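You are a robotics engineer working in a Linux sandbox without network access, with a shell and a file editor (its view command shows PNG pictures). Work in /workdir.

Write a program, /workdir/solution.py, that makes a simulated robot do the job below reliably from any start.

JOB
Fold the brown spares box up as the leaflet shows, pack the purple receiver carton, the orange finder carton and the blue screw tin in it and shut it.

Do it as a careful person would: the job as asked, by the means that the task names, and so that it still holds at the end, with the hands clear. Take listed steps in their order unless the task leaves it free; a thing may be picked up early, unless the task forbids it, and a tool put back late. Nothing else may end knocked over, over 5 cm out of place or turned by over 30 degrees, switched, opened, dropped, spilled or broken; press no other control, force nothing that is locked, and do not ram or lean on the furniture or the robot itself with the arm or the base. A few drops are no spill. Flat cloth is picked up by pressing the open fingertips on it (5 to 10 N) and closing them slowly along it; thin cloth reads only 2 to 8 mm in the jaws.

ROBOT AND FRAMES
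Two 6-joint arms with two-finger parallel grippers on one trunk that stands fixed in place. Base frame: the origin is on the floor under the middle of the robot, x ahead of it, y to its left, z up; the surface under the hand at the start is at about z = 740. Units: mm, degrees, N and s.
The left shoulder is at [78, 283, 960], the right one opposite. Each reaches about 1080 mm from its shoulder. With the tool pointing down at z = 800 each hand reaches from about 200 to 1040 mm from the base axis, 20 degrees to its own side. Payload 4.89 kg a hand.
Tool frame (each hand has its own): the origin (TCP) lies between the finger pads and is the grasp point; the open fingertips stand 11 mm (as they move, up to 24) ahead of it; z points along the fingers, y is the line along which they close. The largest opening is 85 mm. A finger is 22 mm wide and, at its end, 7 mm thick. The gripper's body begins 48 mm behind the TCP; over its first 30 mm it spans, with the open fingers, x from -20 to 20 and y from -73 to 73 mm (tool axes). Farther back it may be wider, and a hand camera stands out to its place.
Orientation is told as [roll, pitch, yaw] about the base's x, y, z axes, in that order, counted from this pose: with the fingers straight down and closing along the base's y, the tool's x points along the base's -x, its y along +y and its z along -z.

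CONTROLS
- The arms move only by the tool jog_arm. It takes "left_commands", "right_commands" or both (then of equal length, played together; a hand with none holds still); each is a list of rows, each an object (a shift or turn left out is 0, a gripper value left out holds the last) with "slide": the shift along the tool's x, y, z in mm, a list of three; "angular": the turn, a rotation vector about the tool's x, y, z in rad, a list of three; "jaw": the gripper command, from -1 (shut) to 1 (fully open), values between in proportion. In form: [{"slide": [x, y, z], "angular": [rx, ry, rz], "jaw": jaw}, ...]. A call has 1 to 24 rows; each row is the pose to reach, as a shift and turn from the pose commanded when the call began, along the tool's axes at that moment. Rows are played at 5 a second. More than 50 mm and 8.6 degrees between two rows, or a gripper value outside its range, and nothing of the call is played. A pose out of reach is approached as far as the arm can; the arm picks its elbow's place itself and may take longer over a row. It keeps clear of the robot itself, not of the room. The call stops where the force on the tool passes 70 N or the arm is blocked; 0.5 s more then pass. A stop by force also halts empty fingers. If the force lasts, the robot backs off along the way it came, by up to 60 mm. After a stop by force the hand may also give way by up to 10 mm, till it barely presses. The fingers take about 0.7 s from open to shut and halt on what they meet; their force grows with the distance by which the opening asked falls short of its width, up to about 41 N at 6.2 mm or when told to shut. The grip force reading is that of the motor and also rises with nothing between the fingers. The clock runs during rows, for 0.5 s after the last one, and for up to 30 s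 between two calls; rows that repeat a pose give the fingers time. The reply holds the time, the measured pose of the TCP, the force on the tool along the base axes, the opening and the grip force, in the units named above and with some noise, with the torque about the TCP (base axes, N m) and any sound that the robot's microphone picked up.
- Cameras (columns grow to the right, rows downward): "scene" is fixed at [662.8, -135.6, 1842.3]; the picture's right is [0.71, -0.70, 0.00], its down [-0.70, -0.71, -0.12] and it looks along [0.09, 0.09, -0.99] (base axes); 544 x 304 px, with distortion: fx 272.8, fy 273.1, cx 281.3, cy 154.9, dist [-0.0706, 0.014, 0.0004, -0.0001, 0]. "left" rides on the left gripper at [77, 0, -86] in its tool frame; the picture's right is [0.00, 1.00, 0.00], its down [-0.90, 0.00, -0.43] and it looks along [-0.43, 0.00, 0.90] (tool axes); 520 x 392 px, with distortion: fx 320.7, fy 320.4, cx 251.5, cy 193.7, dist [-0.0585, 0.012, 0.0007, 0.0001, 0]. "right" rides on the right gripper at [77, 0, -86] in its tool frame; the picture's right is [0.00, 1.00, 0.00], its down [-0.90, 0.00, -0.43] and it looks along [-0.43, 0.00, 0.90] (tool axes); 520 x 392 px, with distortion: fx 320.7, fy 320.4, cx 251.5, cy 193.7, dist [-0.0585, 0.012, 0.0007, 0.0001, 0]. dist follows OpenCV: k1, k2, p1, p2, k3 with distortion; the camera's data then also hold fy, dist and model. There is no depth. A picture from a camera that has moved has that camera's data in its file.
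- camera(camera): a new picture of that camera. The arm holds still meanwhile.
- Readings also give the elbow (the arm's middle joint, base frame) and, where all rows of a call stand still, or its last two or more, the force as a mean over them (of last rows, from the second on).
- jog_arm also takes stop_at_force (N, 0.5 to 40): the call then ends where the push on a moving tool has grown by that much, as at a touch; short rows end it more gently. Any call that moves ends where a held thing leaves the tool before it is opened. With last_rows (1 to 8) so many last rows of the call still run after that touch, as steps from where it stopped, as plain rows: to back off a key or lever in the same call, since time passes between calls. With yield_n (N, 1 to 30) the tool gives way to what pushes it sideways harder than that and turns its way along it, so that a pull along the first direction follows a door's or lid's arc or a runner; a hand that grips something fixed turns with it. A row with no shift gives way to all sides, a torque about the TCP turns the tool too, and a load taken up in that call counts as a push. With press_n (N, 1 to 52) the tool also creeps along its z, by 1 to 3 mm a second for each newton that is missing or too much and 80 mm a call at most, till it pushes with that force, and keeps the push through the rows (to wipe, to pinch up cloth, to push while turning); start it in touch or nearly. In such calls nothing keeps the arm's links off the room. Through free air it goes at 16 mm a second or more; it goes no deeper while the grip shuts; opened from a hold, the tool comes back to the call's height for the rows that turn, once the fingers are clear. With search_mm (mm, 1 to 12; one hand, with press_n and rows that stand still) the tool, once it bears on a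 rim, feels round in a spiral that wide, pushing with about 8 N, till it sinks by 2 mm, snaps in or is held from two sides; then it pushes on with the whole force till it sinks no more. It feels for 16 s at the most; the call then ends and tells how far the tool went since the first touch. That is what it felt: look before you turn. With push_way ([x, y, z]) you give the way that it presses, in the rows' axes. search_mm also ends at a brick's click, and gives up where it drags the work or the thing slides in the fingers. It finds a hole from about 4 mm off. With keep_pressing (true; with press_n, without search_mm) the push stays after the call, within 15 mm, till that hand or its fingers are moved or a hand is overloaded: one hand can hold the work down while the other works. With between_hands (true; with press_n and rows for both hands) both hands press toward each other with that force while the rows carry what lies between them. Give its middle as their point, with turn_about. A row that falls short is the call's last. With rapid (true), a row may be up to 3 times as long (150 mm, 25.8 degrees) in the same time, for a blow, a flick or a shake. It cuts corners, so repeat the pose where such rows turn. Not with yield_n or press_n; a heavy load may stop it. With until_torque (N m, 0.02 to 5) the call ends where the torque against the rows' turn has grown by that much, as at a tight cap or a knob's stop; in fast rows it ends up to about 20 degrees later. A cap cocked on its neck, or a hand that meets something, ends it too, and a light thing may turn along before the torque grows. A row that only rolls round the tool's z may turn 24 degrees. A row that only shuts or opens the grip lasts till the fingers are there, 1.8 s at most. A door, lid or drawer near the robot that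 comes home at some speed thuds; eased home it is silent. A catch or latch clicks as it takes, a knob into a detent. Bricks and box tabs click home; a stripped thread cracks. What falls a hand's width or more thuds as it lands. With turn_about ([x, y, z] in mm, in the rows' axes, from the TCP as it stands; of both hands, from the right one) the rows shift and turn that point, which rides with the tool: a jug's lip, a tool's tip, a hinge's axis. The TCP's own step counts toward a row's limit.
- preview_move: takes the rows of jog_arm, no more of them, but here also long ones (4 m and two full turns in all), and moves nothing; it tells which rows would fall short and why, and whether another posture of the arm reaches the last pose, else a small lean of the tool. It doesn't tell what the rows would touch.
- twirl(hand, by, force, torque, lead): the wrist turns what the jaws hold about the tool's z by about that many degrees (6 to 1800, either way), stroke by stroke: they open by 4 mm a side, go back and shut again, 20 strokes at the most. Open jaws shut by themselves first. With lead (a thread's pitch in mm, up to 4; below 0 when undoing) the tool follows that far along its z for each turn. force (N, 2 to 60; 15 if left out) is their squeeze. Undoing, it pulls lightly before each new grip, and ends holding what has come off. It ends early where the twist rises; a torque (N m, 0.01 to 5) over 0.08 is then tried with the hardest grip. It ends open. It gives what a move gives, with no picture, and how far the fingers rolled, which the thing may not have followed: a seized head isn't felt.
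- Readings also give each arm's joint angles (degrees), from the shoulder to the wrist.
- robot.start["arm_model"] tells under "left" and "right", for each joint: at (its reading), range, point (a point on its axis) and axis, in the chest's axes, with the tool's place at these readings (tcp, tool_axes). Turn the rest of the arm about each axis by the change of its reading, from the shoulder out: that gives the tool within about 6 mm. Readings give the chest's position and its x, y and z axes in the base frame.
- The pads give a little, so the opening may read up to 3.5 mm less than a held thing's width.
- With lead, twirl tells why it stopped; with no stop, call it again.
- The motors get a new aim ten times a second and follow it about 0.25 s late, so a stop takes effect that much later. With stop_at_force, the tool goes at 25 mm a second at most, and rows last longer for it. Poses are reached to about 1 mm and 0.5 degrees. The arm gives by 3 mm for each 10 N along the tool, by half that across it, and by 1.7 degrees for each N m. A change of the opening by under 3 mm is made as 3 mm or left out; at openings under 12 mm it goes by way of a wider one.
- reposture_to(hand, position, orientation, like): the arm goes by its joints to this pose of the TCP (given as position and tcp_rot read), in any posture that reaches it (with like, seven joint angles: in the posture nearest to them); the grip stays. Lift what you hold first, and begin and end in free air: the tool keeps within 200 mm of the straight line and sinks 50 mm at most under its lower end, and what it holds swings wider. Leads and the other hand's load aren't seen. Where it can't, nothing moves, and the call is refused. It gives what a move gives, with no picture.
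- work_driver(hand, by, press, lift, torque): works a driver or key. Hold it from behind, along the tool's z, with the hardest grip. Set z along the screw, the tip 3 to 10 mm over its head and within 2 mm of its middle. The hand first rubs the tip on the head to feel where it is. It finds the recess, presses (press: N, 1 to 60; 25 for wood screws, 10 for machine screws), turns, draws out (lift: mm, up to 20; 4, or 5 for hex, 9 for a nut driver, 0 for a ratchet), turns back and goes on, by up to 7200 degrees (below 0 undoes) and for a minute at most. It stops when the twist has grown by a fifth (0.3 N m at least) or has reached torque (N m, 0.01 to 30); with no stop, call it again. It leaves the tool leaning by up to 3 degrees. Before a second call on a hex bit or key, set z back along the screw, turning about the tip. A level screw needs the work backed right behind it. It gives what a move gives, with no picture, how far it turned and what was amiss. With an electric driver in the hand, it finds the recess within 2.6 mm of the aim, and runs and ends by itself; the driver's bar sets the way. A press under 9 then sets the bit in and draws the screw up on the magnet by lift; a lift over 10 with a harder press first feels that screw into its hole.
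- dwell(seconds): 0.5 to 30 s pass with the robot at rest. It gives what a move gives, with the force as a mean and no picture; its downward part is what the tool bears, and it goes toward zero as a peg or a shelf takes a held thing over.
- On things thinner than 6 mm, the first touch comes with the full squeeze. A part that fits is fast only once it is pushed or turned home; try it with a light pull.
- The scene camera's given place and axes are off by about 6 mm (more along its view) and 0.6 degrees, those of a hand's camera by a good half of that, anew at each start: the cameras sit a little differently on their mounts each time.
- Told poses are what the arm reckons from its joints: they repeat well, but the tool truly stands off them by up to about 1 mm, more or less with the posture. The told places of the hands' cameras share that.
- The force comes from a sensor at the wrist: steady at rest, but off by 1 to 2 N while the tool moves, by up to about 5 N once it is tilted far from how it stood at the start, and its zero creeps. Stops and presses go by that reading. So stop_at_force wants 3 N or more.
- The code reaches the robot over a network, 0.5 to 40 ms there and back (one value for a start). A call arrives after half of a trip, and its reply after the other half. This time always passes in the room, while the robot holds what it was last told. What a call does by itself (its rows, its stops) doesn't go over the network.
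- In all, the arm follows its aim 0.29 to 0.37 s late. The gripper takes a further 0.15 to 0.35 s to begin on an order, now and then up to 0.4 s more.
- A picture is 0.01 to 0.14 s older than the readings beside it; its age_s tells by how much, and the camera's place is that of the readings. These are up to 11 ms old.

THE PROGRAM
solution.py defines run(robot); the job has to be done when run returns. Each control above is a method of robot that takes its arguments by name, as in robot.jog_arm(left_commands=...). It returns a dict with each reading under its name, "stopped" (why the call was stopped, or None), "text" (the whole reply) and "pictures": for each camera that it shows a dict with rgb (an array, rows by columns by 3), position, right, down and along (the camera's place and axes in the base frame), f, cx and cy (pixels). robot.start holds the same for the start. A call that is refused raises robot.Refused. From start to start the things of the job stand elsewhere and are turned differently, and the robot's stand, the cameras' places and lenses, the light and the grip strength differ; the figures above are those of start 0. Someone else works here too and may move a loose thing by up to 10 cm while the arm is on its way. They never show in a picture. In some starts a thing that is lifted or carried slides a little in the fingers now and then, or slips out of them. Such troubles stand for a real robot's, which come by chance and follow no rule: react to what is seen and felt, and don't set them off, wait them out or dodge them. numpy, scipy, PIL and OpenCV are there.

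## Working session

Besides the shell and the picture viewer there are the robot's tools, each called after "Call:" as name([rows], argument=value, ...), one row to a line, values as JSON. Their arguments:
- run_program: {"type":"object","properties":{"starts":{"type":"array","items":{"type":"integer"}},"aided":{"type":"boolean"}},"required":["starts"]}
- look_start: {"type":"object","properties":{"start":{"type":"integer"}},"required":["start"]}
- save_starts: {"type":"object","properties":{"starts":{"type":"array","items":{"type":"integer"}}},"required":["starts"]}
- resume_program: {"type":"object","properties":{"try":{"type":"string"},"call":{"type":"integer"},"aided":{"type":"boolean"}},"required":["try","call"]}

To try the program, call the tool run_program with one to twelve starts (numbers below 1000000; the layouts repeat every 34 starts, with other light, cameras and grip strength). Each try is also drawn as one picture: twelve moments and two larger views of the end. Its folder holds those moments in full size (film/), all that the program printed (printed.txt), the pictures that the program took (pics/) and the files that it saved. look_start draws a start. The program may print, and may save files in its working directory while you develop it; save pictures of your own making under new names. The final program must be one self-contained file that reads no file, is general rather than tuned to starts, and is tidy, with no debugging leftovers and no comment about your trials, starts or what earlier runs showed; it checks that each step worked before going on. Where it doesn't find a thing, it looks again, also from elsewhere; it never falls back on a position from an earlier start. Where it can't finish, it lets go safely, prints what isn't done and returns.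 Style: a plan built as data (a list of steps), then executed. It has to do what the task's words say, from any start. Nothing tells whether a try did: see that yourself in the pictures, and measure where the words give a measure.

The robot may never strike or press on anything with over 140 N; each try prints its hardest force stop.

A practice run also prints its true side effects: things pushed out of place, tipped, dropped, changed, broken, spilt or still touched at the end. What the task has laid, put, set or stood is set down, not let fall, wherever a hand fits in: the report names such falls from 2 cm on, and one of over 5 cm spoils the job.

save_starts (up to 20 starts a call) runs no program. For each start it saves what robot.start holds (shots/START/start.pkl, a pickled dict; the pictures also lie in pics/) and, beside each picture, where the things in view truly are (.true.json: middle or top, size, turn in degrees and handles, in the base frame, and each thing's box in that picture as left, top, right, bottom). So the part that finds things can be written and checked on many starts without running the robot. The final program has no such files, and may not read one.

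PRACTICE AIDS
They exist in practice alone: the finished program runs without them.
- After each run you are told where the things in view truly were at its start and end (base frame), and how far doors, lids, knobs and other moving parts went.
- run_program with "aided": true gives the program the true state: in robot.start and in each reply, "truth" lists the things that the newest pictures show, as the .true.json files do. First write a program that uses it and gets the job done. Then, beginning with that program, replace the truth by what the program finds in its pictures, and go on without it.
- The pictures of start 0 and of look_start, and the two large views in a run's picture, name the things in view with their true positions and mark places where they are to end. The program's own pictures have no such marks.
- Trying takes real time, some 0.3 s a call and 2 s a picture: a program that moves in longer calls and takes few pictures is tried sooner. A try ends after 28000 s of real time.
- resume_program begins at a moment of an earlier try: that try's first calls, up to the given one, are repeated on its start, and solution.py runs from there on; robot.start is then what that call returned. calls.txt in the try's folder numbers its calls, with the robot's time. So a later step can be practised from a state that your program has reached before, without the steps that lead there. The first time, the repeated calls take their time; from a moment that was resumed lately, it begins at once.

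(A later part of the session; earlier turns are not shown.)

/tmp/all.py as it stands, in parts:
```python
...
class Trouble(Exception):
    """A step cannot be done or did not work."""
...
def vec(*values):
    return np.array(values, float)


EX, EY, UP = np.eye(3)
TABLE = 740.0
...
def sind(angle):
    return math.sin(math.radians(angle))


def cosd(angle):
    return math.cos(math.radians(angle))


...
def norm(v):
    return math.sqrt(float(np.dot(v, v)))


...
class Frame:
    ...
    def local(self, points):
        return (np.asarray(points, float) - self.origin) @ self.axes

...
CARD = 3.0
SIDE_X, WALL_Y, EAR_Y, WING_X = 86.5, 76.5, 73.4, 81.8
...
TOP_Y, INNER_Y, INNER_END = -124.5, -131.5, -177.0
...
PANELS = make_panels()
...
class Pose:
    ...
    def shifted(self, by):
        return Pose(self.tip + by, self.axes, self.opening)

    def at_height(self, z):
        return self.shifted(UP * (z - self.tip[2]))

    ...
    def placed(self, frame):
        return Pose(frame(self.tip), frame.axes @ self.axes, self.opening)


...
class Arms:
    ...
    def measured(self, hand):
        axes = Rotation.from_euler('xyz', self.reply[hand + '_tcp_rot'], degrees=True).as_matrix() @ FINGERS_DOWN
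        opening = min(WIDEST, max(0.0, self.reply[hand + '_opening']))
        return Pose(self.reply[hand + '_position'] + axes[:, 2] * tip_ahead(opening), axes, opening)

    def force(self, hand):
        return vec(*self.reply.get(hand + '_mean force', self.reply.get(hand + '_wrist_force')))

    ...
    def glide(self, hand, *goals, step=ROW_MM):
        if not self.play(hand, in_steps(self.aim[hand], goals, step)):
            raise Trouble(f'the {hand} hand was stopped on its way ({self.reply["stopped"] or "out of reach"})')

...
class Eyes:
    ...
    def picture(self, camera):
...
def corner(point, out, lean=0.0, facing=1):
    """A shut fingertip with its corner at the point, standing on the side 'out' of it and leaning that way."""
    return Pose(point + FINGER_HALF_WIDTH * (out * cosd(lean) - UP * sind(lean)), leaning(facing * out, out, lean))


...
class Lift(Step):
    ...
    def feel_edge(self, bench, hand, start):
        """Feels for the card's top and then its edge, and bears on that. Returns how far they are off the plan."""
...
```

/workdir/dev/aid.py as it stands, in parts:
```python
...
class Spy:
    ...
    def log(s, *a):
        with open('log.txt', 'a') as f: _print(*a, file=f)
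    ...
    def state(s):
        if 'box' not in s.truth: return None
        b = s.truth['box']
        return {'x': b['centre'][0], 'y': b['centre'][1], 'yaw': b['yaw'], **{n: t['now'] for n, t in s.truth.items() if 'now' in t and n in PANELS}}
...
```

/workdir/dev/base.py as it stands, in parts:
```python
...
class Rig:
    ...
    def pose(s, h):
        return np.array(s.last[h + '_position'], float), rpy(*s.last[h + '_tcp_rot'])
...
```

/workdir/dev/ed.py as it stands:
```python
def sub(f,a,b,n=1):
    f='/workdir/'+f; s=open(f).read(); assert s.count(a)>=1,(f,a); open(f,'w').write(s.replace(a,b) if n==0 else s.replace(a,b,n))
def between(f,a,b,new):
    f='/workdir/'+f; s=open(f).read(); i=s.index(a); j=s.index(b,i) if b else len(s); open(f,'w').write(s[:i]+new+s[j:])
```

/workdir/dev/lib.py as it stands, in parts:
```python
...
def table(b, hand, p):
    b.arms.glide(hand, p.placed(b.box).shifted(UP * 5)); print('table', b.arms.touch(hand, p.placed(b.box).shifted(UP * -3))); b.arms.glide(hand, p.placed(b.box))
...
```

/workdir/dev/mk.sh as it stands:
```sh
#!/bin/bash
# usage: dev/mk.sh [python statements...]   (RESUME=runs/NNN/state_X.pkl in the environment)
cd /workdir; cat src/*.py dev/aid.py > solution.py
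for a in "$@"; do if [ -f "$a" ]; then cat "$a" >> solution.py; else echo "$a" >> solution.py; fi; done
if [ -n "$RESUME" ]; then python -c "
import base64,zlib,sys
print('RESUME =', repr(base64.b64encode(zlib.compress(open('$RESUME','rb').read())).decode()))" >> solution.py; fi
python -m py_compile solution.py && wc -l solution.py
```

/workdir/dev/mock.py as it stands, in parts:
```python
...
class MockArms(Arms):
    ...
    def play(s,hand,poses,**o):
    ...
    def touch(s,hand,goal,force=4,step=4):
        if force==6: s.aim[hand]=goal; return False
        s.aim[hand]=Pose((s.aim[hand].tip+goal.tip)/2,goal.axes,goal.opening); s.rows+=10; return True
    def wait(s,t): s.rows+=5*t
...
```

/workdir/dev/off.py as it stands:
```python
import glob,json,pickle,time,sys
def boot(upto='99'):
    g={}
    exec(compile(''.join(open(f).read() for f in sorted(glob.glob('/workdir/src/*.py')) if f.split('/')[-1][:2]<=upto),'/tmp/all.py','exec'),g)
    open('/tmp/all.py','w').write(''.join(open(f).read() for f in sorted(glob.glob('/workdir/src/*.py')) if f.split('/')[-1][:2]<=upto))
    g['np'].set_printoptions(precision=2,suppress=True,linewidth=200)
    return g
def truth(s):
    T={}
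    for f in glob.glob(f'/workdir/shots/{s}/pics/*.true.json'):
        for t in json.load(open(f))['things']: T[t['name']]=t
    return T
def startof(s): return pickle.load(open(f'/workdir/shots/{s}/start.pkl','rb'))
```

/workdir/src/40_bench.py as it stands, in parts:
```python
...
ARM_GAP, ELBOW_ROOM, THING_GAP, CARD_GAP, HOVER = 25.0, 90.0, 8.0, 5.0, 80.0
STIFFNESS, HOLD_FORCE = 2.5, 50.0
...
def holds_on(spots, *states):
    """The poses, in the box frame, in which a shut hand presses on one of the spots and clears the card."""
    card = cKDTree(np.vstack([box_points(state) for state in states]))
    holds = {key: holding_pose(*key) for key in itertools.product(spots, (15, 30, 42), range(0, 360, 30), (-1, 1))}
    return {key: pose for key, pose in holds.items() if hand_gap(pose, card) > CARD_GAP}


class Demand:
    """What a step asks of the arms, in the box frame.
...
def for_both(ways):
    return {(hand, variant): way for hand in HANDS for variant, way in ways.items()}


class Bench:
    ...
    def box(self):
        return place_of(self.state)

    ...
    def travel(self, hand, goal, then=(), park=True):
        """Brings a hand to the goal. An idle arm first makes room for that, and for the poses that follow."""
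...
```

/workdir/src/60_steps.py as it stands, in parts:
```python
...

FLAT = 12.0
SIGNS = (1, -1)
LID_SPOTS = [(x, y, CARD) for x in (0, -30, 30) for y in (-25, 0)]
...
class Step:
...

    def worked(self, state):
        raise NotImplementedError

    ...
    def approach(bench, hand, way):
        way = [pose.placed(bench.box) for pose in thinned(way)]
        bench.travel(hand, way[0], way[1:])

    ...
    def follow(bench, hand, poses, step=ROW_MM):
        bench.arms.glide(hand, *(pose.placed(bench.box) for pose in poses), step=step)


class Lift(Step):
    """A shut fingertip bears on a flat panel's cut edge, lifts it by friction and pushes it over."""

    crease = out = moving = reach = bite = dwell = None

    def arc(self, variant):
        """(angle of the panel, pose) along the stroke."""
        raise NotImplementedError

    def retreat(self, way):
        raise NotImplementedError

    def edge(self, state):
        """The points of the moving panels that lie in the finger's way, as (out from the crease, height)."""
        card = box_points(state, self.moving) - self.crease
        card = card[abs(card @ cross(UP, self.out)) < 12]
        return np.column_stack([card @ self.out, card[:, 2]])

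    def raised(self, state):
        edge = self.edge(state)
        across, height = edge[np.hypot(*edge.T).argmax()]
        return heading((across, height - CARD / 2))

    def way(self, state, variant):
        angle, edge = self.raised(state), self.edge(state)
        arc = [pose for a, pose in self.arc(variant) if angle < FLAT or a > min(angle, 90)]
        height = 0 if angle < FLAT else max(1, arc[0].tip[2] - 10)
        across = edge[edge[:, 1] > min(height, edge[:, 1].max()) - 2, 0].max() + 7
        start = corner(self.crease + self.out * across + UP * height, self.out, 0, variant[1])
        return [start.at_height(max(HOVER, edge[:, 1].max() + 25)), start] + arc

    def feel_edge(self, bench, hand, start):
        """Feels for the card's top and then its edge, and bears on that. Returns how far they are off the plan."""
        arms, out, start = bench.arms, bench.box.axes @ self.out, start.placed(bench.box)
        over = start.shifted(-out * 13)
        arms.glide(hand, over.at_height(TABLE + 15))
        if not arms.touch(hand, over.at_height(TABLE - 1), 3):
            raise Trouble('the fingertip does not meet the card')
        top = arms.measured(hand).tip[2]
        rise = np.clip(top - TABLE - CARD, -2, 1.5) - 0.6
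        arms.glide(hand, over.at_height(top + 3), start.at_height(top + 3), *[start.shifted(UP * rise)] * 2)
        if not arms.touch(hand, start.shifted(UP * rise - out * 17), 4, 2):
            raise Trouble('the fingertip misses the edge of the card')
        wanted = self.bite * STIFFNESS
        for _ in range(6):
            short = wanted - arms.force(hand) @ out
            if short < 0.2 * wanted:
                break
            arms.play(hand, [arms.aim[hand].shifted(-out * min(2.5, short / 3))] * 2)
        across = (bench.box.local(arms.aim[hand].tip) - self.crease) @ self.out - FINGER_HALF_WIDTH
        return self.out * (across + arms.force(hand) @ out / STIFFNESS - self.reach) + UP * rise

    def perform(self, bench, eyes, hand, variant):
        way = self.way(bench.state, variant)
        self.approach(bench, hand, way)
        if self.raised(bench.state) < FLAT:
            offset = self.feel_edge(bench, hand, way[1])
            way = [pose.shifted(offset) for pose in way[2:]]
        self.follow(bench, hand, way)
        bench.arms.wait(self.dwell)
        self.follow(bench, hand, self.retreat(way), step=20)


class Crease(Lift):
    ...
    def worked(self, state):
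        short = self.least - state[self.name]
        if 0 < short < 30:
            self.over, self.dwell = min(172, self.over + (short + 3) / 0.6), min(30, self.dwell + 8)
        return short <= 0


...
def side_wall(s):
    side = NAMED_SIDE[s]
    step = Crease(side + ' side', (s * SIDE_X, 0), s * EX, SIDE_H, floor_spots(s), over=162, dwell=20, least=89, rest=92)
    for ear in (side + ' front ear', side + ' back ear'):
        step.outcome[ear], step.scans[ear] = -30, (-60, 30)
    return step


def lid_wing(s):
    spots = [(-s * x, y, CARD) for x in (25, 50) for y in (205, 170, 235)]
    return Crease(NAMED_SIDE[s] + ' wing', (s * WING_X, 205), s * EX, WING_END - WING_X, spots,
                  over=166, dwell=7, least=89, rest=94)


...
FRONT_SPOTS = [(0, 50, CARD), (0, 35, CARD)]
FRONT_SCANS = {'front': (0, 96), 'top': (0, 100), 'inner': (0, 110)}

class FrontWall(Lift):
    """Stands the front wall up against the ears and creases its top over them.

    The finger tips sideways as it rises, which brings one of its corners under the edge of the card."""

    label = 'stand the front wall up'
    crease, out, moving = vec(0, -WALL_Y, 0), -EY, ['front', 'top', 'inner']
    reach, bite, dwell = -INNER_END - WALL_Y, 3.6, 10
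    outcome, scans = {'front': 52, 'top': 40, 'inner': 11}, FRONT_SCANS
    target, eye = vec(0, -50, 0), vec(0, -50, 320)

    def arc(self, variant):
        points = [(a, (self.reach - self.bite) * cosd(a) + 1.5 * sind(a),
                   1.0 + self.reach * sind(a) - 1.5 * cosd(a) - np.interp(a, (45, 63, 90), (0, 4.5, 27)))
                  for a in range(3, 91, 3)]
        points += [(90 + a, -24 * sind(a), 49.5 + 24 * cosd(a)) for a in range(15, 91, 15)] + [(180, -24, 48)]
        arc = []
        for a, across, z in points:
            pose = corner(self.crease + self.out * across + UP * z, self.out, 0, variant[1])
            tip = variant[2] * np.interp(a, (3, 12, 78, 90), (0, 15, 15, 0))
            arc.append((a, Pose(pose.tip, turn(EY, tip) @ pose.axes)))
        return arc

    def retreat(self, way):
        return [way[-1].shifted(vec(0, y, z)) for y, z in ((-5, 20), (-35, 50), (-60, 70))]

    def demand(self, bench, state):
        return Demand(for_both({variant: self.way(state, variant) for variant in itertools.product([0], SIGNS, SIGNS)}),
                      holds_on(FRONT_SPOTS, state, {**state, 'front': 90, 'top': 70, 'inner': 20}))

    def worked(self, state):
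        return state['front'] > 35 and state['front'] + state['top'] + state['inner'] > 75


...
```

```bash
cd /workdir && ls runs | tail -8; cat runs/056_start5/log.txt; echo; sed -n 1,80p runs/055_start5/log.txt
```

```text
051_start19
052_start19
053_start19
054_start19
055_start15
055_start5
055_start8
056_start5
down tip [-152.8   -0.3    0.4] F [ 0.7 -1.2  3.2] a=0.0 edge z=0.0 slip=0.4 box [0. 0.]
bite 2.5 tip [-145.    -0.3    0.4] F [-3.1  0.5  2.7] a=0.0 edge z=0.0 slip=0.4 box [0. 0.]
 5 tip [-145.2   -0.     2.8] F [-3.1 -1.2 -0.7] a=2.4 edge z=2.0 slip=0.8 box [0. 0.]
 10 tip [-143.    -0.1    7.6] F [-0.7 -0.3 -0.3] a=2.2 edge z=1.9 slip=5.7 box [0. 0.]
 wait tip [-143.1    0.     7.8] F [-0.3 -0.2 -0.5] a=2.2 edge z=1.9 slip=5.9 box [0. 0.]
down tip [-153.     0.1    0.6] F [0.4 0.7 2.7] a=0.0 edge z=0.0 slip=0.6 box [0. 0.]
bite 4.8 tip [-145.1    0.1    0.5] F [-8.9  0.1  2.3] a=-0.0 edge z=-0.0 slip=0.5 box [0. 0.]
 5 tip [-145.    -0.2    3.3] F [-9.  -1.2 -0.9] a=3.2 edge z=2.7 slip=0.6 box [0. 0.]
 10 tip [-144.6    0.     7.3] F [-8.6 -1.3 -1.6] a=8.0 edge z=6.7 slip=0.5 box [0. 0.]
 wait tip [-144.6    0.1    7.3] F [-8.6 -1.1 -1.7] a=8.1 edge z=6.8 slip=0.5 box [0. 0.]
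down tip [-152.7   -0.3    0.6] F [0.4 0.5 2.4] a=0.4 edge z=0.3 slip=0.3 box [0. 0.]
bite 7.5 tip [-145.1   -0.1    0.6] F [-12.7  -1.6   1.8] a=0.4 edge z=0.3 slip=0.3 box [0. 0.]
 5 tip [-144.8   -0.     3.6] F [-12.7  -2.4  -0.3] a=4.2 edge z=3.6 slip=0.0 box [0. 0.]
 10 tip [-144.2   -0.1    7.6] F [-12.9  -0.4  -1.1] a=9.0 edge z=7.6 slip=0.0 box [0. 0.]
 wait tip [-144.1    0.1    7.6] F [-13.   -0.3  -1.2] a=9.0 edge z=7.6 slip=0.0 box [ 0.8 -0.6]
bite tip [-144.9   -0.3    0.4] F [-3.1  0.4  2.5] a=0.7 edge z=0.6 slip=-0.2 box [ 0.8 -0.6]
 slide tip [-145.     1.7    0.4] F [-3.5 -2.3  1.3] a=0.7 edge z=0.6 slip=-0.2 box [ 0.8 -0.6]
 slide tip [-144.8    4.8    0.1] F [-4.4 -2.7  1.6] a=0.8 edge z=0.7 slip=-0.6 box [ 0.8 -0.6]
 slide tip [-144.8    8.4    0.2] F [-4.8 -2.9  2.2] a=0.8 edge z=0.7 slip=-0.5 box [ 0.8 -0.6]
Stopped: enough. Not done: fold the left side up; turn the right front ear in; turn the right back ear in; turn the left back ear in; turn the left front ear in; stand the front wall up; roll the inner wall in; press the tabs home; fold the right wing up; fold the left wing up; fold the flap up; lift the lid off the table; stand the back wall up; pack the purple receiver carton; pack the orange finder carton; pack the blue screw tin; shut the lid
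end: 105 calls 199s cpu 1s ls=1 rbe=-40 rfe=-40 rs=95

  see#1 l ok d=(2.4 3.6 0.3) 0.1s 
  see#2 l ok d=(1.9 4.0 0.2) 0.1s 
  see#3 l ok d=(2.3 4.1 0.2) 0.1s 
  see#4 r ok d=(0.5 -2.1 0.1) 0.1s 
  see#5 r ok d=(0.2 -2.6 0.1) 0.1s 
  see#6 r ok d=(-0.9 3.2 0.0) 0.1s 
calibrated True {'scene': array([ 0.5, -0.2,  0.1,  2.4, -0.4, -0.3]), 'left': array([-0.1, -0.7, -0. ,  2.8, -1.8, -2.4]), 'right': array([-0. ,  0. , -0.1, -3.2,  1.5, -3.4])} d=(-0.2 0.6 0.2)
  item#0 purple 422 152 0 true [423. 151. 749.] 180 tilt 0
  item#0 orange 438 32 80 true [433.  35. 749.] -100 tilt 0
  item#0 blue s 994 -8 0 true [994.  -7. 749.] 140 tilt 0
[26 39s] fold the right side up ('left', (0, 1), ((-55, 40, 3.0), 42, 150, 1))
  see#7 l ok d=(1.4 2.7 0.3) 0.1s 
  see#8 l ok d=(1.7 3.7 0.2) rs 95/95 rfe -40/-40 rbe -40/-40 0.3s 
  -> True rs=95 rfe=-40 rbe=-40
[50 97s] fold the left side up ('right', (0, 1), ((35, -40, 3.0), 30, 0, 1))
  see#9 r ok d=(-0.8 -0.4 0.0) 0.1s 
  see#10 r ok d=(-0.7 0.3 -0.2) ls 33/0 lfe 11/0 lbe 16/0 0.7s BAD
  -> False ls=0 lfe=0 lbe=0
[75 158s] fold the left side up ('right', (0, 1), ((35, 40, 3.0), 30, 0, 1))
  see#11 r ok d=(-0.2 -0.7 0.2) 0.1s 
  see#12 r ok d=(-1.1 -0.0 -0.7) ls 30/2 lfe -5/0 lbe -8/0 0.3s BAD
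  -> False ls=2 lfe=0 lbe=0
[100 219s] fold the left side up ('right', (0, 1), ((35, 40, 3.0), 30, 0, 1))
  see#13 r ok d=(-1.4 0.3 -0.5) ls 94/94 lfe -39/-38 lbe -39/-38 0.3s 
  -> True ls=94 lfe=-38 lbe=-38
[115 261s] turn the left back ear in ('right', (5, 90), ((35, 40, 3.0), 30, 0, 1))
  see#14 r ok d=(-0.9 0.9 -0.5) ls 86/86 lbe 5/83 0.3s BAD
  -> True lbe=83 ls=86
[121 275s] turn the right front ear in ('left', (0, 0), ((-35, 40, 3.0), 30, 120, 1))
  see#15 l ok d=(1.8 2.9 -0.2) 0.1s 
  see#16 l ok d=(1.7 3.5 -0.2) rs 88/87 rfe 89/84 0.3s 
  -> True rfe=84 rs=87
[139 312s] turn the right back ear in ('left', (0, 0), ((-35, -40, 3.0), 30, 180, 1))
  see#17 l ok d=(0.9 4.7 -0.2) 0.1s 
  see#18 l ok d=(-0.6 4.1 -0.1) rs 88/88 rfe 90/84 rbe 83/82 0.2s 
  -> True rbe=82 rs=88
[156 343s] move
  see#19 l ok d=(3.6 2.1 -0.3) rfe 90/84 0.2s 
  moved -122 59 -270
[169 374s] turn the left front ear in ('left', (5, 270), ((35, 40, 3.0), 30, 60, 1))
  see#20 l ok d=(2.8 -2.5 -0.1) rfe 90/84 0.1s 
  see#21 l ok d=(2.9 -2.0 -0.1) rfe 90/84 ls 85/85 lfe 85/82 0.3s 
  -> True lfe=82 ls=85
[184 405s] stand the front wall up ('left', (0, 1, 1), ((0, 35, 3.0), 42, 60, 1))
  see#22 l ok d=(3.0 -2.8 0.0) rfe 90/84 0.2s 
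  see#23 l ok d=(2.6 -2.4 0.2) front 1/0 top 35/1 inner 9/1 rfe 90/84 0.3s BAD
  -> False front=0 top=1 inner=1
[212 458s] stand the front wall up ('left', (0, 1, 1), ((0, 35, 3.0), 42, 60, 1))
  see#24 l ok d=(3.2 -2.7 0.2) front -0/-0 top 35/0 inner 10/1 rfe 91/84 0.8s BAD
  -> False front=-0 top=0 inner=1
[226 492s] stand the front wall up ('left', (0, 1, 1), ((0, 35, 3.0), 42, 60, 1))
  see#25 l ok d=(2.8 -2.3 0.3) front 1/-0 top 35/0 inner 10/1 rfe 91/84 0.7s BAD
  -> False front=-0 top=0 inner=1
Stopped: cannot stand the front wall up. Not done: stand the front wall up; roll the inner wall in; press the tabs home; fold the right wing up; fold the left wing up; fold the flap up; lift the lid off the table; stand the back wall up; pack the purple receiver carton; pack the orange finder carton; pack the blue screw tin; shut the lid
end: 245 calls 534s cpu 18s lbe=82 lfe=82 ls=85 rbe=82 rfe=84 rs=88
```

```bash
cd /workdir && sed -n 28,110p runs/055_start5/trace.txt | cut -c1-200; ls start0/pics; cat start0/pics/000_scene.json | head -c 600
```

```text
36 57s L2 tip[139.8   0.6  15.3] F[ 0.1 -0.1  0.1] op0.0/15 R0 tip[-50.2  33.7  10.1] F[ 2.9  4.1 48.7] op0.0/19  
37 59s L4 tip[138.3   0.7   3.1] F[ 0.6 -0.1  0.5] op0.0/19 R0 tip[-50.2  33.7  10.1] F[ 2.9  4.  48.6] op0.0/19 stop_=3 STOP 
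38 60s L4 tip[153.6  -0.5  -0. ] F[ 1.  -0.4  2.6] op0.0/15 R0 tip[-50.2  33.5  10.1] F[ 2.4  4.3 48.5] op0.0/19  
39 61s L9 tip[153.   -0.1  -0. ] F[-0.6  0.1  0.8] op0.0/15 R0 tip[-50.2  33.5  10.1] F[ 2.6  4.1 48.9] op0.0/19 stop_=4 STOP 
40 62s L2 tip[151.2  -0.3   0.2] F[ 1.9 -0.5  2.8] op0.0/16 R0 tip[-50.2  33.5  10.1] F[ 2.8  3.7 48.6] op0.0/19  
41 63s L2 tip[148.3  -0.2   0.1] F[1.7 0.4 3.1] op0.0/15 R0 tip[-50.3  33.6  10.1] F[ 2.5  3.8 48.5] op0.0/19  
42 64s L2 tip[145.9  -0.2   0.2] F[1.9 0.5 3.5] op0.0/16 R0 tip[-50.3  33.6  10.1] F[ 2.5  3.6 48.4] op0.0/18  
43 65s L2 tip[143.4   0.1  -0.1] F[ 3.3 -0.4  3.3] op0.0/19 R0 tip[-50.3  33.5  10.1] F[ 2.3  3.7 48.7] op0.0/20  
44 66s L2 tip[143.3   0.1  -0. ] F[10.7 -0.5  5. ] op0.0/19 R0 tip[-50.3  33.5  10.1] F[ 1.9  3.5 48.1] op0.0/19  
45 71s L19 tip[66.  -0.4 20.9] F[20.2  4.3 20.6] op0.0/19 R0 tip[-51.3  33.3  10.1] F[-0.1  1.1 48.5] op0.0/19  rbe=-26 rfe=-26 rs=147
46 91s L0 tip[62.  -0.8 15.4] F[7.1 0.6 8.7] op0.0/19 R0 tip[-52.1  33.    9.9] F[-0.6  1.4 49.2] op0.0/19 secon=20  rbe=-71 rfe=-71 rs=158
47 94s L11 tip[134.5   0.1  78.8] F[-0.6 -0.6 -0.5] op0.0/16 R0 tip[-52.1  33.    9.9] F[-0.9  1.4 49.3] op0.0/19  rbe=-40 rfe=-40 rs=95
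48 96s L5 tip[ -6.6   4.7 233.7] F[ 0.3 -0.2 -0.4] op0.0/15 R0 tip[-52.   33.    9.9] F[-1.8  3.3 49.9] op0.0/19  
49 97s L1 tip[ -6.6   4.6 233.7] F[ 0.3 -0.4 -0.3] op0.0/15 R0 tip[-52.   33.    9.9] F[-1.7  3.1 50. ] op0.0/19  
51 99s R4 tip[-46.6  36.9  14.5] F[-0.4  0.5  1.3] op0.0/23  
52 100s R2 tip[-47.1  36.6  90.3] F[-0.1  0.5  0.8] op0.0/23  
53 103s R11 tip[-130.2  405.2  200.6] F[-0.3 -0.  -0.2] op0.0/24  
54 106s L7 tip[ 25.6 -39.6  89.8] F[ 0.4 -1.2  0.7] op0.0/15  
55 107s L2 tip[ 25.4 -39.3  15. ] F[ 0.6 -0.6  0.9] op0.0/16  
56 108s L3 tip[ 25.5 -39.4   8.3] F[ 0.2 -1.5  1.8] op0.0/19 stop_=4.0 STOP 
57 110s L8 tip[ 25.6 -39.5   8.1] F[ 7.   5.4 37.5] op0.0/19 press=50.0  
58 112s L3 tip[ 25.6 -39.5   8.2] F[ 4.3  4.6 49.1] op0.0/19 press=50.0 keep_=True  
59 116s L0 tip[ 25.5 -39.5   8.2] F[ 4.4  3.2 49.3] op0.0/19 R17 tip[  6.8  -6.  196. ] F[-0.5  0.  -0.4] op0.0/24  
60 118s L0 tip[ 25.5 -39.5   8.2] F[ 4.1  4.3 49.3] op0.0/19 R1 tip[  6.6  -6.7 195.3] F[-0.5 -0.2 -0.2] op0.0/24  
62 120s L0 tip[ 26.3 -37.8   8.1] F[ 4.9  4.5 49.6] op0.0/19 R5 tip[-152.9   -0.5   80.7] F[-0.4  0.   0.4] op0.0/23  
63 121s L0 tip[ 26.3 -37.8   8.2] F[ 3.6  4.1 49. ] op0.0/19 R2 tip[-139.9   -0.8   15.6] F[-0.1 -0.1  0.3] op0.0/23  
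64 122s L0 tip[ 26.3 -37.8   8.2] F[ 4.3  4.3 49.4] op0.0/19 R4 tip[-140.    -0.7    3.3] F[0.3 0.  0.6] op0.0/19 stop_=3 STOP 
65 124s L0 tip[ 26.3 -37.8   8.2] F[ 4.   3.7 49.3] op0.0/19 R4 tip[-153.1   -0.4    0.3] F[-0.1 -0.7  2.1] op0.0/24  
66 125s L0 tip[ 26.3 -37.8   8.2] F[ 4.2  4.2 49.1] op0.0/19 R9 tip[-147.3    0.     0.6] F[-0.4 -0.4  0.4] op0.0/24 stop_=4 STOP 
67 126s L0 tip[ 26.3 -37.8   8.2] F[ 4.1  3.9 49.7] op0.0/19 R2 tip[-145.6   -0.3    0.4] F[-1.6  0.1  2.2] op0.0/23  
68 127s L0 tip[ 26.2 -37.9   8.2] F[ 3.7  3.8 48.9] op0.0/19 R2 tip[-144.6   -0.1    0.3] F[-4.5  0.2  2.1] op0.0/19  
69 128s L0 tip[ 26.2 -37.9   8.2] F[ 4.1  4.4 49.4] op0.0/19 R2 tip[-144.5   -0.1    0.4] F[-10.2  -2.1   0.8] op0.0/19  
70 132s L0 tip[ 26.3 -38.    8.2] F[ 3.4  4.  48.9] op0.0/19 R19 tip[-60.7   0.4  12.6] F[-0.7  0.   0.2] op0.0/23  
71 153s L0 tip[ 26.1 -38.2   8.2] F[ 3.4  3.5 49.1] op0.0/19 R0 tip[-60.8   0.2  13. ] F[-0.7  0.   0.2] op0.0/24 secon=20  
72 156s L0 tip[ 26.  -38.4   8. ] F[ 2.7  2.8 48.8] op0.0/19 R11 tip[-134.3   -0.7   78.8] F[-0.1 -0.3 -0.5] op0.0/23  
73 158s L0 tip[ 26.  -38.4   8. ] F[ 3.4  3.5 49.3] op0.0/19 R5 tip[  6.   -6.5 233.8] F[ 0.  -0.3 -1. ] op0.0/23  
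74 158s L0 tip[ 26.  -38.4   7.9] F[ 4.8  2.8 49.4] op0.0/19 R1 tip[  5.9  -6.2 234.4] F[ 0.  -0.5 -0.4] op0.0/24  
76 163s L0 tip[ 25.7 -38.1   7.9] F[ 6.2  2.4 49.6] op0.0/19 R17 tip[-131.6  407.   200. ] F[ 0.1 -0.8 -0.3] op0.0/24  
77 165s L4 tip[ 27.8 -35.5  11.9] F[ 0.5 -0.9  0.4] op0.0/15  
78 166s L2 tip[ 27.6 -36.   89.8] F[ 0.1 -1.   0.3] op0.0/15  
79 167s L2 tip[25.9 39.7 90.3] F[ 0.9 -1.2  0.6] op0.0/16  
80 168s L2 tip[25.6 39.4 14. ] F[ 0.2 -1.   1. ] op0.0/15  
81 169s L3 tip[25.4 39.2  8.5] F[ 0.2 -1.1  1.6] op0.0/19 stop_=4.0 STOP 
82 171s L8 tip[24.9 39.3  8. ] F[ 7.1  5.  37.7] op0.0/19 press=50.0  
83 172s L3 tip[24.9 39.2  8. ] F[ 3.9  4.  49.4] op0.0/18 press=50.0 keep_=True  
84 178s L0 tip[24.7 39.1  8.1] F[ 3.1  3.9 49.5] op0.0/19 R24 tip[ -6.5  46.3 260.1] F[ 0.1 -0.1  0. ] op0.0/23  
85 179s L0 tip[24.8 39.1  8. ] F[ 4.2  4.  50.1] op0.0/19 R1 tip[  2.2  18.4 265.6] F[-0.3 -0.   0. ] op0.0/23  
86 179s L0 tip[24.8 39.1  8. ] F[ 3.7  2.9 49.2] op0.0/19 R1 tip[  2.2  18.7 265.3] F[-0.5  0.4 -0.1] op0.0/24  
88 181s L0 tip[23.8 38.   8.1] F[ 4.5  3.1 49.3] op0.0/19 R6 tip[-153.1   -1.    80.4] F[-0.2 -0.1  0.4] op0.0/24  
89 182s L0 tip[23.8 38.   8.1] F[ 3.   3.8 49.4] op0.0/18 R2 tip[-140.8   -0.9   15.4] F[-0.1 -0.   0.3] op0.0/23  
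90 184s L0 tip[23.8 38.   8.1] F[ 2.2  3.  49.1] op0.0/19 R4 tip[-140.5   -0.9    3.6] F[ 0.1 -0.5  0.7] op0.0/24 stop_=3 STOP 
91 185s L0 tip[23.8 37.9  8.1] F[ 2.3  3.2 48.7] op0.0/19 R4 tip[-153.    -0.1    0.4] F[-0.4  0.5  2.2] op0.0/24  
92 187s L0 tip[23.8 37.9  8.1] F[ 2.5  2.8 49.2] op0.0/19 R9 tip[-145.3    0.3    0.5] F[-0.7 -0.3  0.5] op0.0/23 stop_=4 STOP 
93 188s L0 tip[23.8 37.9  8.1] F[ 2.7  2.7 49.5] op0.0/19 R2 tip[-145.3    0.3    0.5] F[-5.5  0.   1.2] op0.0/19  
94 189s L0 tip[23.7 37.9  8.1] F[ 2.7  2.9 49.2] op0.0/19 R2 tip[-145.3    0.4    0.5] F[-10.5  -1.9   0.6] op0.0/19  
95 194s L0 tip[23.8 37.8  8.1] F[ 2.3  2.5 49.5] op0.0/19 R19 tip[-61.2  -0.9  13.5] F[-0.8 -0.2  0.3] op0.0/24  ls=2
96 214s L0 tip[23.7 37.5  8. ] F[ 1.9  2.  49. ] op0.0/19 R0 tip[-61.1  -0.4  13.6] F[-0.4 -0.2  0.3] op0.0/24 secon=20  
97 217s L0 tip[23.7 37.5  8. ] F[ 1.4  1.  49. ] op0.0/19 R11 tip[-134.6   -1.    79.3] F[-0.5  0.2 -0.7] op0.0/24  
98 219s L0 tip[23.7 37.5  8. ] F[ 0.3  1.6 48.8] op0.0/19 R5 tip[  3.8  17.8 234. ] F[-0.5  0.  -0.8] op0.0/24  
99 219s L0 tip[23.7 37.5  8. ] F[ 1.3  1.3 48.9] op0.0/19 R1 tip[  3.6  17.7 233.9] F[-0.7  0.  -0.5] op0.0/24  
101 222s L0 tip[23.7 37.7  8. ] F[ 2.4  0.9 49.2] op0.0/19 R6 tip[-153.4   -0.3   80.3] F[-0.4 -0.3  0.1] op0.0/24  
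102 223s L0 tip[23.7 37.7  8. ] F[ 1.3  1.3 49.1] op0.0/19 R2 tip[-140.7   -0.3   15.8] F[-0.2  0.3  0.5] op0.0/23  
103 224s L0 tip[23.7 37.7  8. ] F[ 1.5  1.3 49. ] op0.0/19 R4 tip[-140.5   -0.     3.6] F[ 0.2 -0.   1.5] op0.0/19 stop_=3 STOP ls=0
104 226s L0 tip[23.7 37.7  8. ] F[ 1.4  1.3 48.6] op0.0/19 R4 tip[-152.8   -0.6    0.4] F[-0.5 -0.8  1.9] op0.0/24  ls=2
105 227s L0 tip[23.7 37.7  8. ] F[ 0.8  0.7 49.1] op0.0/19 R9 tip[-150.1    0.6    0.6] F[ 0.4 -0.1  0.7] op0.0/23 stop_=4 STOP 
106 228s L0 tip[23.7 37.7  8. ] F[ 0.8  0.8 48.5] op0.0/19 R2 tip[-149.3   -0.4    0.7] F[-1.6  0.6  2.4] op0.0/23  
107 229s L0 tip[23.7 37.7  8. ] F[ 1.3  1.2 48.9] op0.0/19 R2 tip[-146.2   -0.1    0.3] F[-2.3 -0.2  2.6] op0.0/24  
108 230s L0 tip[23.7 37.7  8. ] F[ 1.4  1.2 48.8] op0.0/18 R2 tip[-145.8    0.     0.3] F[-6.7 -0.8  2.2] op0.0/19  
109 231s L0 tip[23.7 37.7  8. ] F[ 1.5  1.6 49.2] op0.0/19 R2 tip[-145.8   -0.1    0.5] F[-10.6  -1.    1.7] op0.0/20  
110 235s L0 tip[24.  37.6  8. ] F[ 1.8  0.6 48.4] op0.0/19 R19 tip[-69.2  -0.9  23.2] F[-13.8   2.9  16.5] op0.0/18  lbe=-20 lfe=-20 ls=145
111 256s L0 tip[24.3 37.2  8.1] F[ 2.8  0.6 48.9] op0.0/19 R0 tip[-64.8  -1.2  16.6] F[-7.5  0.3  6.9] op0.0/19 secon=20  lbe=-68 lfe=-68 ls=158
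112 259s L0 tip[24.1 37.2  8.1] F[ 2.9  1.  48.9] op0.0/19 R11 tip[-136.    -0.7   79.2] F[-0.3 -0.3 -0.5] op0.0/23  lbe=-38 lfe=-38 ls=94
113 260s L0 tip[24.1 37.2  8.2] F[ 1.9  0.4 48.6] op0.0/20 R5 tip[  2.1  16.2 234.6] F[-0.3 -0.  -1. ] op0.0/23  
114 261s L0 tip[24.1 37.2  8.2] F[ 2.9  0.5 49.1] op0.0/19 R1 tip[  1.9  16.3 234.5] F[ 0.   0.2 -0.6] op0.0/24  
116 266s L0 tip[24.3 37.7  8.2] F[ 3.1  0.4 49.4] op0.0/19 R15 tip[-122.5   83.1   79.6] F[-0.2 -0.1 -0.1] op0.0/23  
117 269s L0 tip[24.2 37.6  8.2] F[ 2.7  0.6 49. ] op0.0/19 R15 tip[-61.2  42.   13.6] F[0.3 1.3 0.2] op0.0/23  lbe=162 ls=86
118 272s L0 tip[24.2 37.6  8.2] F[ 2.4  0.  48.5] op0.0/19 R8 tip[-63.5 106.1  79.4] F[-0.1 -0.5 -0.7] op0.0/24  lbe=83
119 274s L0 tip[24.2 37.6  8.2] F[ 1.6  0.5 48.6] op0.0/19 R11 tip[  3.6  24.2 235. ] F[-0.7  0.  -0.4] op0.0/23  
120 275s L0 tip[24.2 37.6  8.2] F[ 2.2  0.3 48.9] op0.0/19 R1 tip[  3.3  24.2 235.1] F[-0.5  0.1 -0.6] op0.0/23  
122 280s L0 tip[23.7 38.4  8.2] F[ 2.4 -0.5 49. ] op0.0/19 R19 tip[-124.5  411.9  199.7] F[-0.3 -0.4 -0.2] op0.0/23  
123 282s L4 tip[26.1 41.5 13. ] F[ 0.4 -0.6  0.3] op0.0/15  
124 283s L2 tip[26.1 41.3 90.1] F[ 0.5 -0.9  0.2] op0.0/16  
125 285s L9 tip[347.3  41.8 200.1] F[-0.2 -0.2  0. ] op0.0/15  
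000_left.json
000_left.png
000_right.json
000_right.png
000_scene.json
000_scene.png
{"position": [662.8, -135.6, 1842.3], "right": [0.7113, -0.7029, 0.0], "down": [-0.6977, -0.7061, -0.1211], "along": [0.0851, 0.0861, -0.9926], "f": 272.8, "cx": 281.3, "cy": 154.9, "fy": 273.1, "dist": [-0.0706, 0.014, 0.0004, -0.0001, 0], "model": "radial", "age_s": 0.038}
```

```bash
cd /workdir && cat > /tmp/p2.py <<'EOF'
def execute(bench, eyes, plan):
    s=bench.arms.robot; arms=bench.arms; hand='right'; step=plan[0][0]
    eyes.picture('scene'); bench.state.update({k:v for k,v in s.state().items() if k not in PANELS}); box=bench.box
    out=-EX; cr=vec(-SIDE_X,0,0)
    def rep(tag):
        m=box.local(arms.measured(hand).tip); F=arms.force(hand)@box.axes; a=s.state()['left side']; st=s.state()
        s.log(tag,'tip',m,'aim',box.local(arms.aim[hand].tip),'F',F,'a=%.1f slip=%.1f'%(a,m[2]-48.5*sind(a)))
    def go(*poses,step=45): arms.glide(hand,*(p.placed(box) for p in poses),step=step)
    def at(across,z,y=0): return corner(cr+out*across+UP*z+EY*y,out,0,1)
    bench.travel(hand,at(55,80).placed(box),[at(55,0).placed(box)])
    bench.state['left side']=0
    for rows in (1,2,3,1,2,3):
        go(at(55,14),at(42,14),at(42,2),at(42,1.5),at(55,1.5),at(55,14)); 
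        way=step.way(bench.state,(0,1))
        off=step.feel_edge(bench,hand,way[1]); rep('bite')
        way=[p.shifted(off) for p in way[2:]]
        go(*way[:rows]); rep('  rows %d'%rows)
        go(at(55,12))
    raise Trouble('enough')
EOF
RESUME=runs/055_start5/state_75.pkl dev/mk.sh /tmp/p2.py
```

```text
1974 solution.py
```

Call:
resume_program(try="055_start5", call=75, aided=true)

```text
start 5: the program ran to its end; ended at 239 s after 68 calls; force stops 0; side effects: none; picture: runs/057_start5/film.png
truly, at the start (base frame, mm): brown spares box middle [767.0, 51.0, 741.0], turned 127.0 degrees; purple receiver carton middle [423.0, 151.0, 749.0], turned 180.0 degrees; brown spares box inside top [765.0, 50.0, 743.0], turned 127.0 degrees; orange finder carton middle [433.0, 35.0, 749.0], turned -100.0 degrees; blue screw tin middle [994.0, -7.0, 749.0], turned 140.0 degrees; brown spares box lid flap middle [538.0, -123.0, 741.0], turned to 0.0 degrees (shut 90.0, open 0.0); brown spares box lid middle [611.0, -68.0, 741.0], turned to -0.0 degrees (shut 90.0, open 0.0); leaflet middle [688.0, 402.0, 873.0], turned -17.0 degrees; brown spares box left lid wing middle [669.0, -149.0, 741.0], turned to 0.0 degrees (shut 90.0, open 0.0); brown spares box right lid wing middle [547.0, 10.0, 741.0], turned to 0.0 degrees (shut 90.0, open 0.0); brown spares box back wall middle [686.0, -10.0, 741.0], turned to -0.0 degrees (shut 90.0, open 0.0); brown spares box left back ear middle [754.0, -97.0, 741.0], turned to 0.0 degrees (shut 90.0, open 0.0); brown spares box right back ear middle [620.0, 78.0, 741.0], turned to 0.0 degrees (shut 90.0, open 0.0); brown spares box right side middle [699.0, 139.0, 741.0], turned to -0.0 degrees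 (shut 90.0, open 0.0); brown spares box left side middle [834.0, -37.0, 741.0], turned to 0.0 degrees (shut 90.0, open 0.0); brown spares box right front ear middle [781.0, 201.0, 741.0], turned to -0.0 degrees (shut 90.0, open 0.0)
truly, at the end (base frame, mm): brown spares box middle [765.0, 51.0, 742.0], turned 127.0 degrees; purple receiver carton middle [423.0, 151.0, 749.0], turned 180.0 degrees; brown spares box inside top [763.0, 50.0, 743.0], turned 127.0 degrees; orange finder carton middle [433.0, 35.0, 749.0], turned -100.0 degrees; blue screw tin middle [994.0, -7.0, 749.0], turned 140.0 degrees; brown spares box right side middle [714.0, 118.0, 766.0], turned to 94.6 degrees (shut 90.0, open 0.0); brown spares box left side middle [831.0, -38.0, 742.0], turned to 0.6 degrees (shut 90.0, open 0.0); brown spares box right front ear middle [779.0, 191.0, 767.0], turned to -40.0 degrees (shut 90.0, open 0.0); brown spares box front wall middle [845.0, 111.0, 742.0], turned to 0.0 degrees (shut 90.0, open 0.0); brown spares box wall top middle [867.0, 128.0, 742.0], turned to -0.0 degrees (shut 90.0, open 0.0); brown spares box left front ear middle [913.0, 24.0, 742.0], turned to 0.2 degrees (shut 90.0, open 0.0); brown spares box left back ear middle [751.0, -98.0, 742.0], turned to 0.4 degrees (shut 90.0, open 0.0); brown spares box inner wall middle [889.0, 144.0, 742.0], turned to -0.0 degrees (shut 90.0, open 0.0); brown spares box right back ear middle [628.0, 76.0, 767.0], turned to -40.1 degrees (shut 90.0, open 0.0); brown spares box back wall middle [684.0, -10.0, 742.0], turned to -0.0 degrees (shut 90.0, open 0.0); brown spares box left lid wing middle [666.0, -149.0, 742.0], turned to 0.0 degrees (shut 90.0, open 0.0)
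truly, parts that move: brown spares box lid flap turns from 90 (shut) to 0 (open) degrees: 0 at the start, 0 to 0 on the way, 0 at the end; brown spares box lid turns from 90 (shut) to 0 (open) degrees: -0 at the start, -0 to -0 on the way, -0 at the end; brown spares box left lid wing turns from 90 (shut) to 0 (open) degrees: 0 at the start, 0 to 0 on the way, 0 at the end; brown spares box right lid wing turns from 90 (shut) to 0 (open) degrees: 0 at the start, 0 to 0 on the way, 0 at the end; brown spares box back wall turns from 90 (shut) to 0 (open) degrees: -0 at the start, -0 to -0 on the way, -0 at the end; brown spares box left back ear turns from 90 (shut) to 0 (open) degrees: 0 at the start, 0 to 0.4 on the way, 0.4 at the end; brown spares box right back ear turns from 90 (shut) to 0 (open) degrees: 0 at the start, -40.1 to 0 on the way, -40.1 at the end; brown spares box right side turns from 90 (shut) to 0 (open) degrees: -0 at the start, -0 to 94.6 on the way, 94.6 at the end
```

```bash
cd /workdir && cat runs/$(ls runs | tail -1)/log.txt | cut -c1-150
```

```text
bite tip [-144.9    0.3    0.4] aim [-140.3    0.4    0.5] F [-10.4  -2.2   1.2] a=-0.0 slip=0.4
  rows 1 tip [-144.9    0.4    2.5] aim [-139.2    0.     3.7] F [-11.8  -0.1  -1. ] a=2.4 slip=0.5
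bite tip [-145.1    0.5    0.6] aim [-140.4    0.7    0.5] F [-10.3  -1.5   1.2] a=0.0 slip=0.6
  rows 2 tip [-144.6    0.6    7.3] aim [-138.5    0.     8. ] F [-13.    0.7  -1.2] a=8.1 slip=0.5
bite tip [-145.2   -0.2    0.5] aim [-139.    -0.     0.4] F [-10.1  -2.3   1. ] a=0.0 slip=0.5
  rows 3 tip [-143.7    0.1   11.3] aim [-136.     0.    12.1] F [-13.2  -1.9  -1.4] a=12.9 slip=0.5
bite tip [-145.     0.2    0.5] aim [-139.6    0.4    0.6] F [-11.3  -1.7   0.9] a=0.0 slip=0.5
  rows 1 tip [-144.9    0.2    2.5] aim [-138.9    0.     3.7] F [-12.2   0.1  -0.7] a=2.4 slip=0.5
bite tip [-144.9    0.8    0.7] aim [-139.9    1.2    0.5] F [-10.   -1.6   0.8] a=0.0 slip=0.7
  rows 2 tip [-144.4    0.8    6.5] aim [-138.    -0.     8.2] F [-14.6   2.   -0.8] a=7.2 slip=0.4
bite tip [-145.     0.2    0.5] aim [-140.2    0.2    0.4] F [-11.2  -1.7   1.9] a=0.0 slip=0.5
  rows 3 tip [-143.8    0.5   10.9] aim [-137.6   -0.    12.1] F [-12.6  -1.9  -1.5] a=12.7 slip=0.2
Stopped: enough. Not done: fold the left side up; turn the right front ear in; turn the right back ear in; turn the left back ear in; turn the left fr
end: 143 calls 239s cpu 1s rbe=-40 rfe=-40 rs=95
```

```bash
cd /workdir && ls runs/055_start5 runs/055_start5/* | head -40; sed -n 66,72p runs/055_start5/calls.txt | cut -c1-1500; grep -n "ls=" runs/057_start5/trace.txt | cut -c1-20,80-200 | head -40
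```

```text
runs/055_start5/calls.txt
runs/055_start5/dumps.pkl
runs/055_start5/film.png
runs/055_start5/log.txt
runs/055_start5/printed.txt
runs/055_start5/solution.py
runs/055_start5/state_100.pkl
runs/055_start5/state_115.pkl
runs/055_start5/state_121.pkl
runs/055_start5/state_139.pkl
runs/055_start5/state_156.pkl
runs/055_start5/state_184.pkl
runs/055_start5/state_212.pkl
runs/055_start5/state_226.pkl
runs/055_start5/state_26.pkl
runs/055_start5/state_50.pkl
runs/055_start5/state_75.pkl
runs/055_start5/trace.txt

runs/055_start5:
calls.txt
dumps.pkl
film
film.png
log.txt
pics
printed.txt
solution.py
state_100.pkl
state_115.pkl
state_121.pkl
state_139.pkl
state_156.pkl
state_184.pkl
state_212.pkl
state_226.pkl
state_26.pkl
state_50.pkl
state_75.pkl
trace.txt
66 125.1 s jog_arm
67 126.1 s jog_arm
68 127.1 s jog_arm
69 128.1 s jog_arm
70 132.5 s jog_arm
71 153.0 s dwell
72 155.8 s jog_arm
11:87 172s L0 tip[ 2  0.4    2.5] F[-11.8  -0.1  -1. ] op0.0/20  ls=2
13:89 174s L0 tip[ 2 -0.2   13.1] F[-0.3 -0.2  0.2] op0.0/24  ls=0
20:96 183s L0 tip[ 2  0.6    7.3] F[-13.    0.7  -1.2] op0.0/19  ls=8
21:97 184s L0 tip[ 2 -0.4   10.8] F[-0.1 -0.  -0.1] op0.0/23  ls=1
22:98 186s L0 tip[ 2 -0.2   12.7] F[0. 0. 0.] op0.0/24  ls=0
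31:107 196s L0 tip[    0.1   11.3] F[-13.2  -1.9  -1.4] op0.0/19  ls=13
32:108 197s L0 tip[   -0.4   11.2] F[ 0.  -0.3 -0.3] op0.0/23  ls=0
42:118 208s L0 tip[    0.2    2.5] F[-12.2   0.1  -0.7] op0.0/20  ls=2
44:120 211s L0 tip[   -0.7   12.6] F[-0.3 -0.3 -0.3] op0.0/23  ls=0
52:128 221s L0 tip[    0.8    6.5] F[-14.6   2.   -0.8] op0.0/19  ls=7
53:129 221s L0 tip[   -0.8   10.5] F[ 0.1 -0.1  0. ] op0.0/23  ls=1
54:130 223s L0 tip[   -0.2   12.6] F[-0.1  0.1 -0.3] op0.0/23  ls=0
62:138 233s L0 tip[    0.5   10.9] F[-12.6  -1.9  -1.5] op0.0/19  ls=13
63:139 234s L0 tip[   -0.2   11.1] F[ 0.1  0.1 -0.2] op0.0/23  ls=1
```

```bash
cd /workdir && cat dev/ed.py && cat > /tmp/e1.py <<'EOF'
from ed import *
new_lift = '''class Lift(Step):
    """A shut fingertip prises a flat panel up by its cut edge, then gets behind it and pushes it over."""

    crease = out = reach = dwell = None
    radius = prise_to = bite = None

    def at(self, facing, across, z, lean=0.0):
        return corner(self.crease + self.out * across + UP * z, self.out, lean, facing)

    def lies_low(self, state):
        raise NotImplementedError

    def way(self, state, variant):
        raise NotImplementedError

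    def retreat(self, way):
        raise NotImplementedError

    def bear_on_edge(self, bench, hand, facing):
        """Feels for the card's top and then its edge, and bears on that. Returns how far they are off the plan."""
        arms, out = bench.arms, bench.box.axes @ self.out
        over, start = (self.at(facing, self.reach + by, 0).placed(bench.box) for by in (-6, 7))
        arms.glide(hand, start.shifted(UP * 24), over.shifted(UP * 24), over.shifted(UP * 12))
        if not arms.touch(hand, over.shifted(-UP), 3):
            raise Trouble('the fingertip does not meet the card')
        top = arms.measured(hand).tip[2]
        rise = np.clip(top - TABLE - CARD, -1.5, 1) - 1.5
        arms.glide(hand, over.at_height(top + 3), start.at_height(top + 3), *[start.shifted(UP * rise)] * 2)
        arms.glide(hand, *[start.shifted(UP * rise - out * 8)] * 2, step=4)
        for _ in range(7):
            short = self.bite - arms.force(hand) @ out
            if short < 2:
                break
            arms.play(hand, [arms.aim[hand].shifted(-out * min(3, short / STIFFNESS))] * 2)
        across = (start.tip - arms.aim[hand].tip) @ out - 7 - arms.force(hand) @ out / STIFFNESS
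        return -self.out * np.clip(across, -7, 7) + UP * (rise + 1)

    def prise(self, bench, hand, facing):
        """Bends the edge up by friction, far enough for it to stay off the table. Returns its offset from the plan."""
        arms, arc = bench.arms, []
        for a in range(5, self.prise_to + 1, 5):
            r = self.radius - self.bite / STIFFNESS - 0.1 * a
            arc.append((self.reach - self.radius + r * cosd(a), 0.5 + (r + 2) * sind(a)))
        for _ in range(3):
            offset = self.bear_on_edge(bench, hand, facing)
            self.follow(bench, hand, [self.at(facing, *point).shifted(offset) for point in arc + arc[-1:]])
            held = norm(arms.force(hand)) > 6
            self.follow(bench, hand, [self.at(facing, self.reach + 10, arc[-1][1]).shifted(offset)], step=10)
            if held:
                break
        return offset

    def perform(self, bench, eyes, hand, variant):
        way = self.way(bench.state, variant)
        self.approach(bench, hand, way)
        if self.lies_low(bench.state):
            offset = self.prise(bench, hand, variant[1])
            way = [pose.shifted(offset) for pose in way]
        self.follow(bench, hand, way[1:2] + way[1:])
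        if norm(bench.arms.force(hand)) > 3:
            bench.arms.wait(self.dwell)
        self.follow(bench, hand, self.retreat(way), step=20)


class Crease(Lift):
    """Bends a single panel so far over that it springs back to where it should stand."""

    prise_to, bite = 30, 19.0

    def __init__(self, name, crease, out, reach, spots, over, dwell, least, rest):
        self.label, self.name = f'fold the {name} up', name
        self.crease, self.out, self.spots = vec(*crease, 0), out, spots
        self.reach = self.radius = reach
        self.over, self.dwell, self.least = over, dwell, least
        self.outcome, self.scans = {name: rest}, {name: (0, 120)}
        self.target = self.crease - out * (45 if rest > 80 else 0)
        self.eye = self.target + UP * 290

    def lies_low(self, state):
        return state[self.name] < 40

    def way(self, state, variant):
        final_lean, facing = variant
        r = self.reach * sind(50)
        if self.lies_low(state):
            points = [(self.reach + 7, 1.5)]
            for a in range(5, 51, 5):
                rho = self.reach - 4 - 0.08 * a
                points.append((rho * cosd(a) + 1.5 * sind(a), rho * sind(a) - 1.5 * cosd(a) + 0.08 * a))
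        else:
            points = [(self.reach, r - 10), (self.reach * cosd(50), r - 4)]
        points += [(self.reach * cosd(a) - 2, r) for a in (65, 78)]
        points += [(r * cosd(a) + 1.5 * sind(a), 1.5 + r * sind(a) - 1.5 * cosd(a), min(5 * k, final_lean))
                   for k, a in enumerate(np.linspace(95, self.over, 7))]
        return [self.at(facing, *point) for point in [(points[0][0], HOVER)] + points]

'''
between('src/60_steps.py', 'class Lift(Step):', '    def retreat(self, way):\n        clear', new_lift)
new_front = '''class FrontWall(Lift):
    """Stands the front wall up against the ears and creases its top over them."""

    label = 'stand the front wall up'
    crease, out, reach, dwell = vec(0, -WALL_Y, 0), -EY, -INNER_END - WALL_Y, 10
    radius, prise_to, bite = 49.0, 55, 14.0
    outcome, scans = {'front': 52, 'top': 40, 'inner': 11}, FRONT_SCANS
    mishaps = [{'front': 0, 'top': 0, 'inner': 0}]
    target, eye = vec(0, -50, 0), vec(0, -50, 320)

    def lies_low(self, state):
        return state['front'] < 22

    def way(self, state, variant):
        if self.lies_low(state):
            points = [(110, 7, 15), (100, 7, 15), (93, 7, 15), (86, 14, 22), (78, 22, 29), (69, 30, 35), (59, 37, 35),
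                      (48, 43, 35), (37, 49, 29), (26, 54, 22), (15, 58, 15), (5, 60, 8), (-4, 62, 0)]
        else:
            points = [(110, 13, 0)] + [(38 * cosd(a) + 1.5, 38 * sind(a), 0) for a in range(20, 91, 10)] + [(1, 62, 0)]
        points += [(-24 * sind(a), 49.5 + 24 * cosd(a), 0) for a in range(30, 91, 15)] + [(-24, 48, 0)]
        return [self.at(variant[1], *point) for point in [(110, HOVER, 0)] + points]

    def retreat(self, way):
        return [way[-1].shifted(vec(0, y, z)) for y, z in ((-5, 20), (-35, 50), (-60, 70))]

    def demand(self, bench, state):
        return Demand(for_both({(0, facing): self.way(state, (0, facing)) for facing in SIGNS}),
                      holds_on(FRONT_SPOTS, state, {**state, 'front': 90, 'top': 70, 'inner': 20}))

'''
between('src/60_steps.py', 'class FrontWall(Lift):', "    def worked(self, state):\n        return state['front'] > 35", new_front)
sub('src/60_steps.py', "FLAT = 12.0\n", "")
sub('src/60_steps.py', "over=162, dwell=20, least=89", "over=162, dwell=20, least=80")
sub('src/60_steps.py', "over=166, dwell=7, least=89", "over=166, dwell=7, least=82")
EOF
PYTHONPATH=dev python /tmp/e1.py; grep -n "FLAT\b" src/*.py dev/mock.py; grep -n "Lift\|feel_edge\|raised" dev/mock.py dev/dry.py
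```

```text
def sub(f,a,b,n=1):
    f='/workdir/'+f; s=open(f).read(); assert s.count(a)>=1,(f,a); open(f,'w').write(s.replace(a,b) if n==0 else s.replace(a,b,n))
def between(f,a,b,new):
    f='/workdir/'+f; s=open(f).read(); i=s.index(a); j=s.index(b,i) if b else len(s); open(f,'w').write(s[:i]+new+s[j:])
dev/mock.py:54:    Lift.feel_edge=lambda s,b,h,p:(setattr(a,'rows',a.rows+45),a.aim.__setitem__(h,p.placed(b.box)),vec(0,0,0))[2]
```

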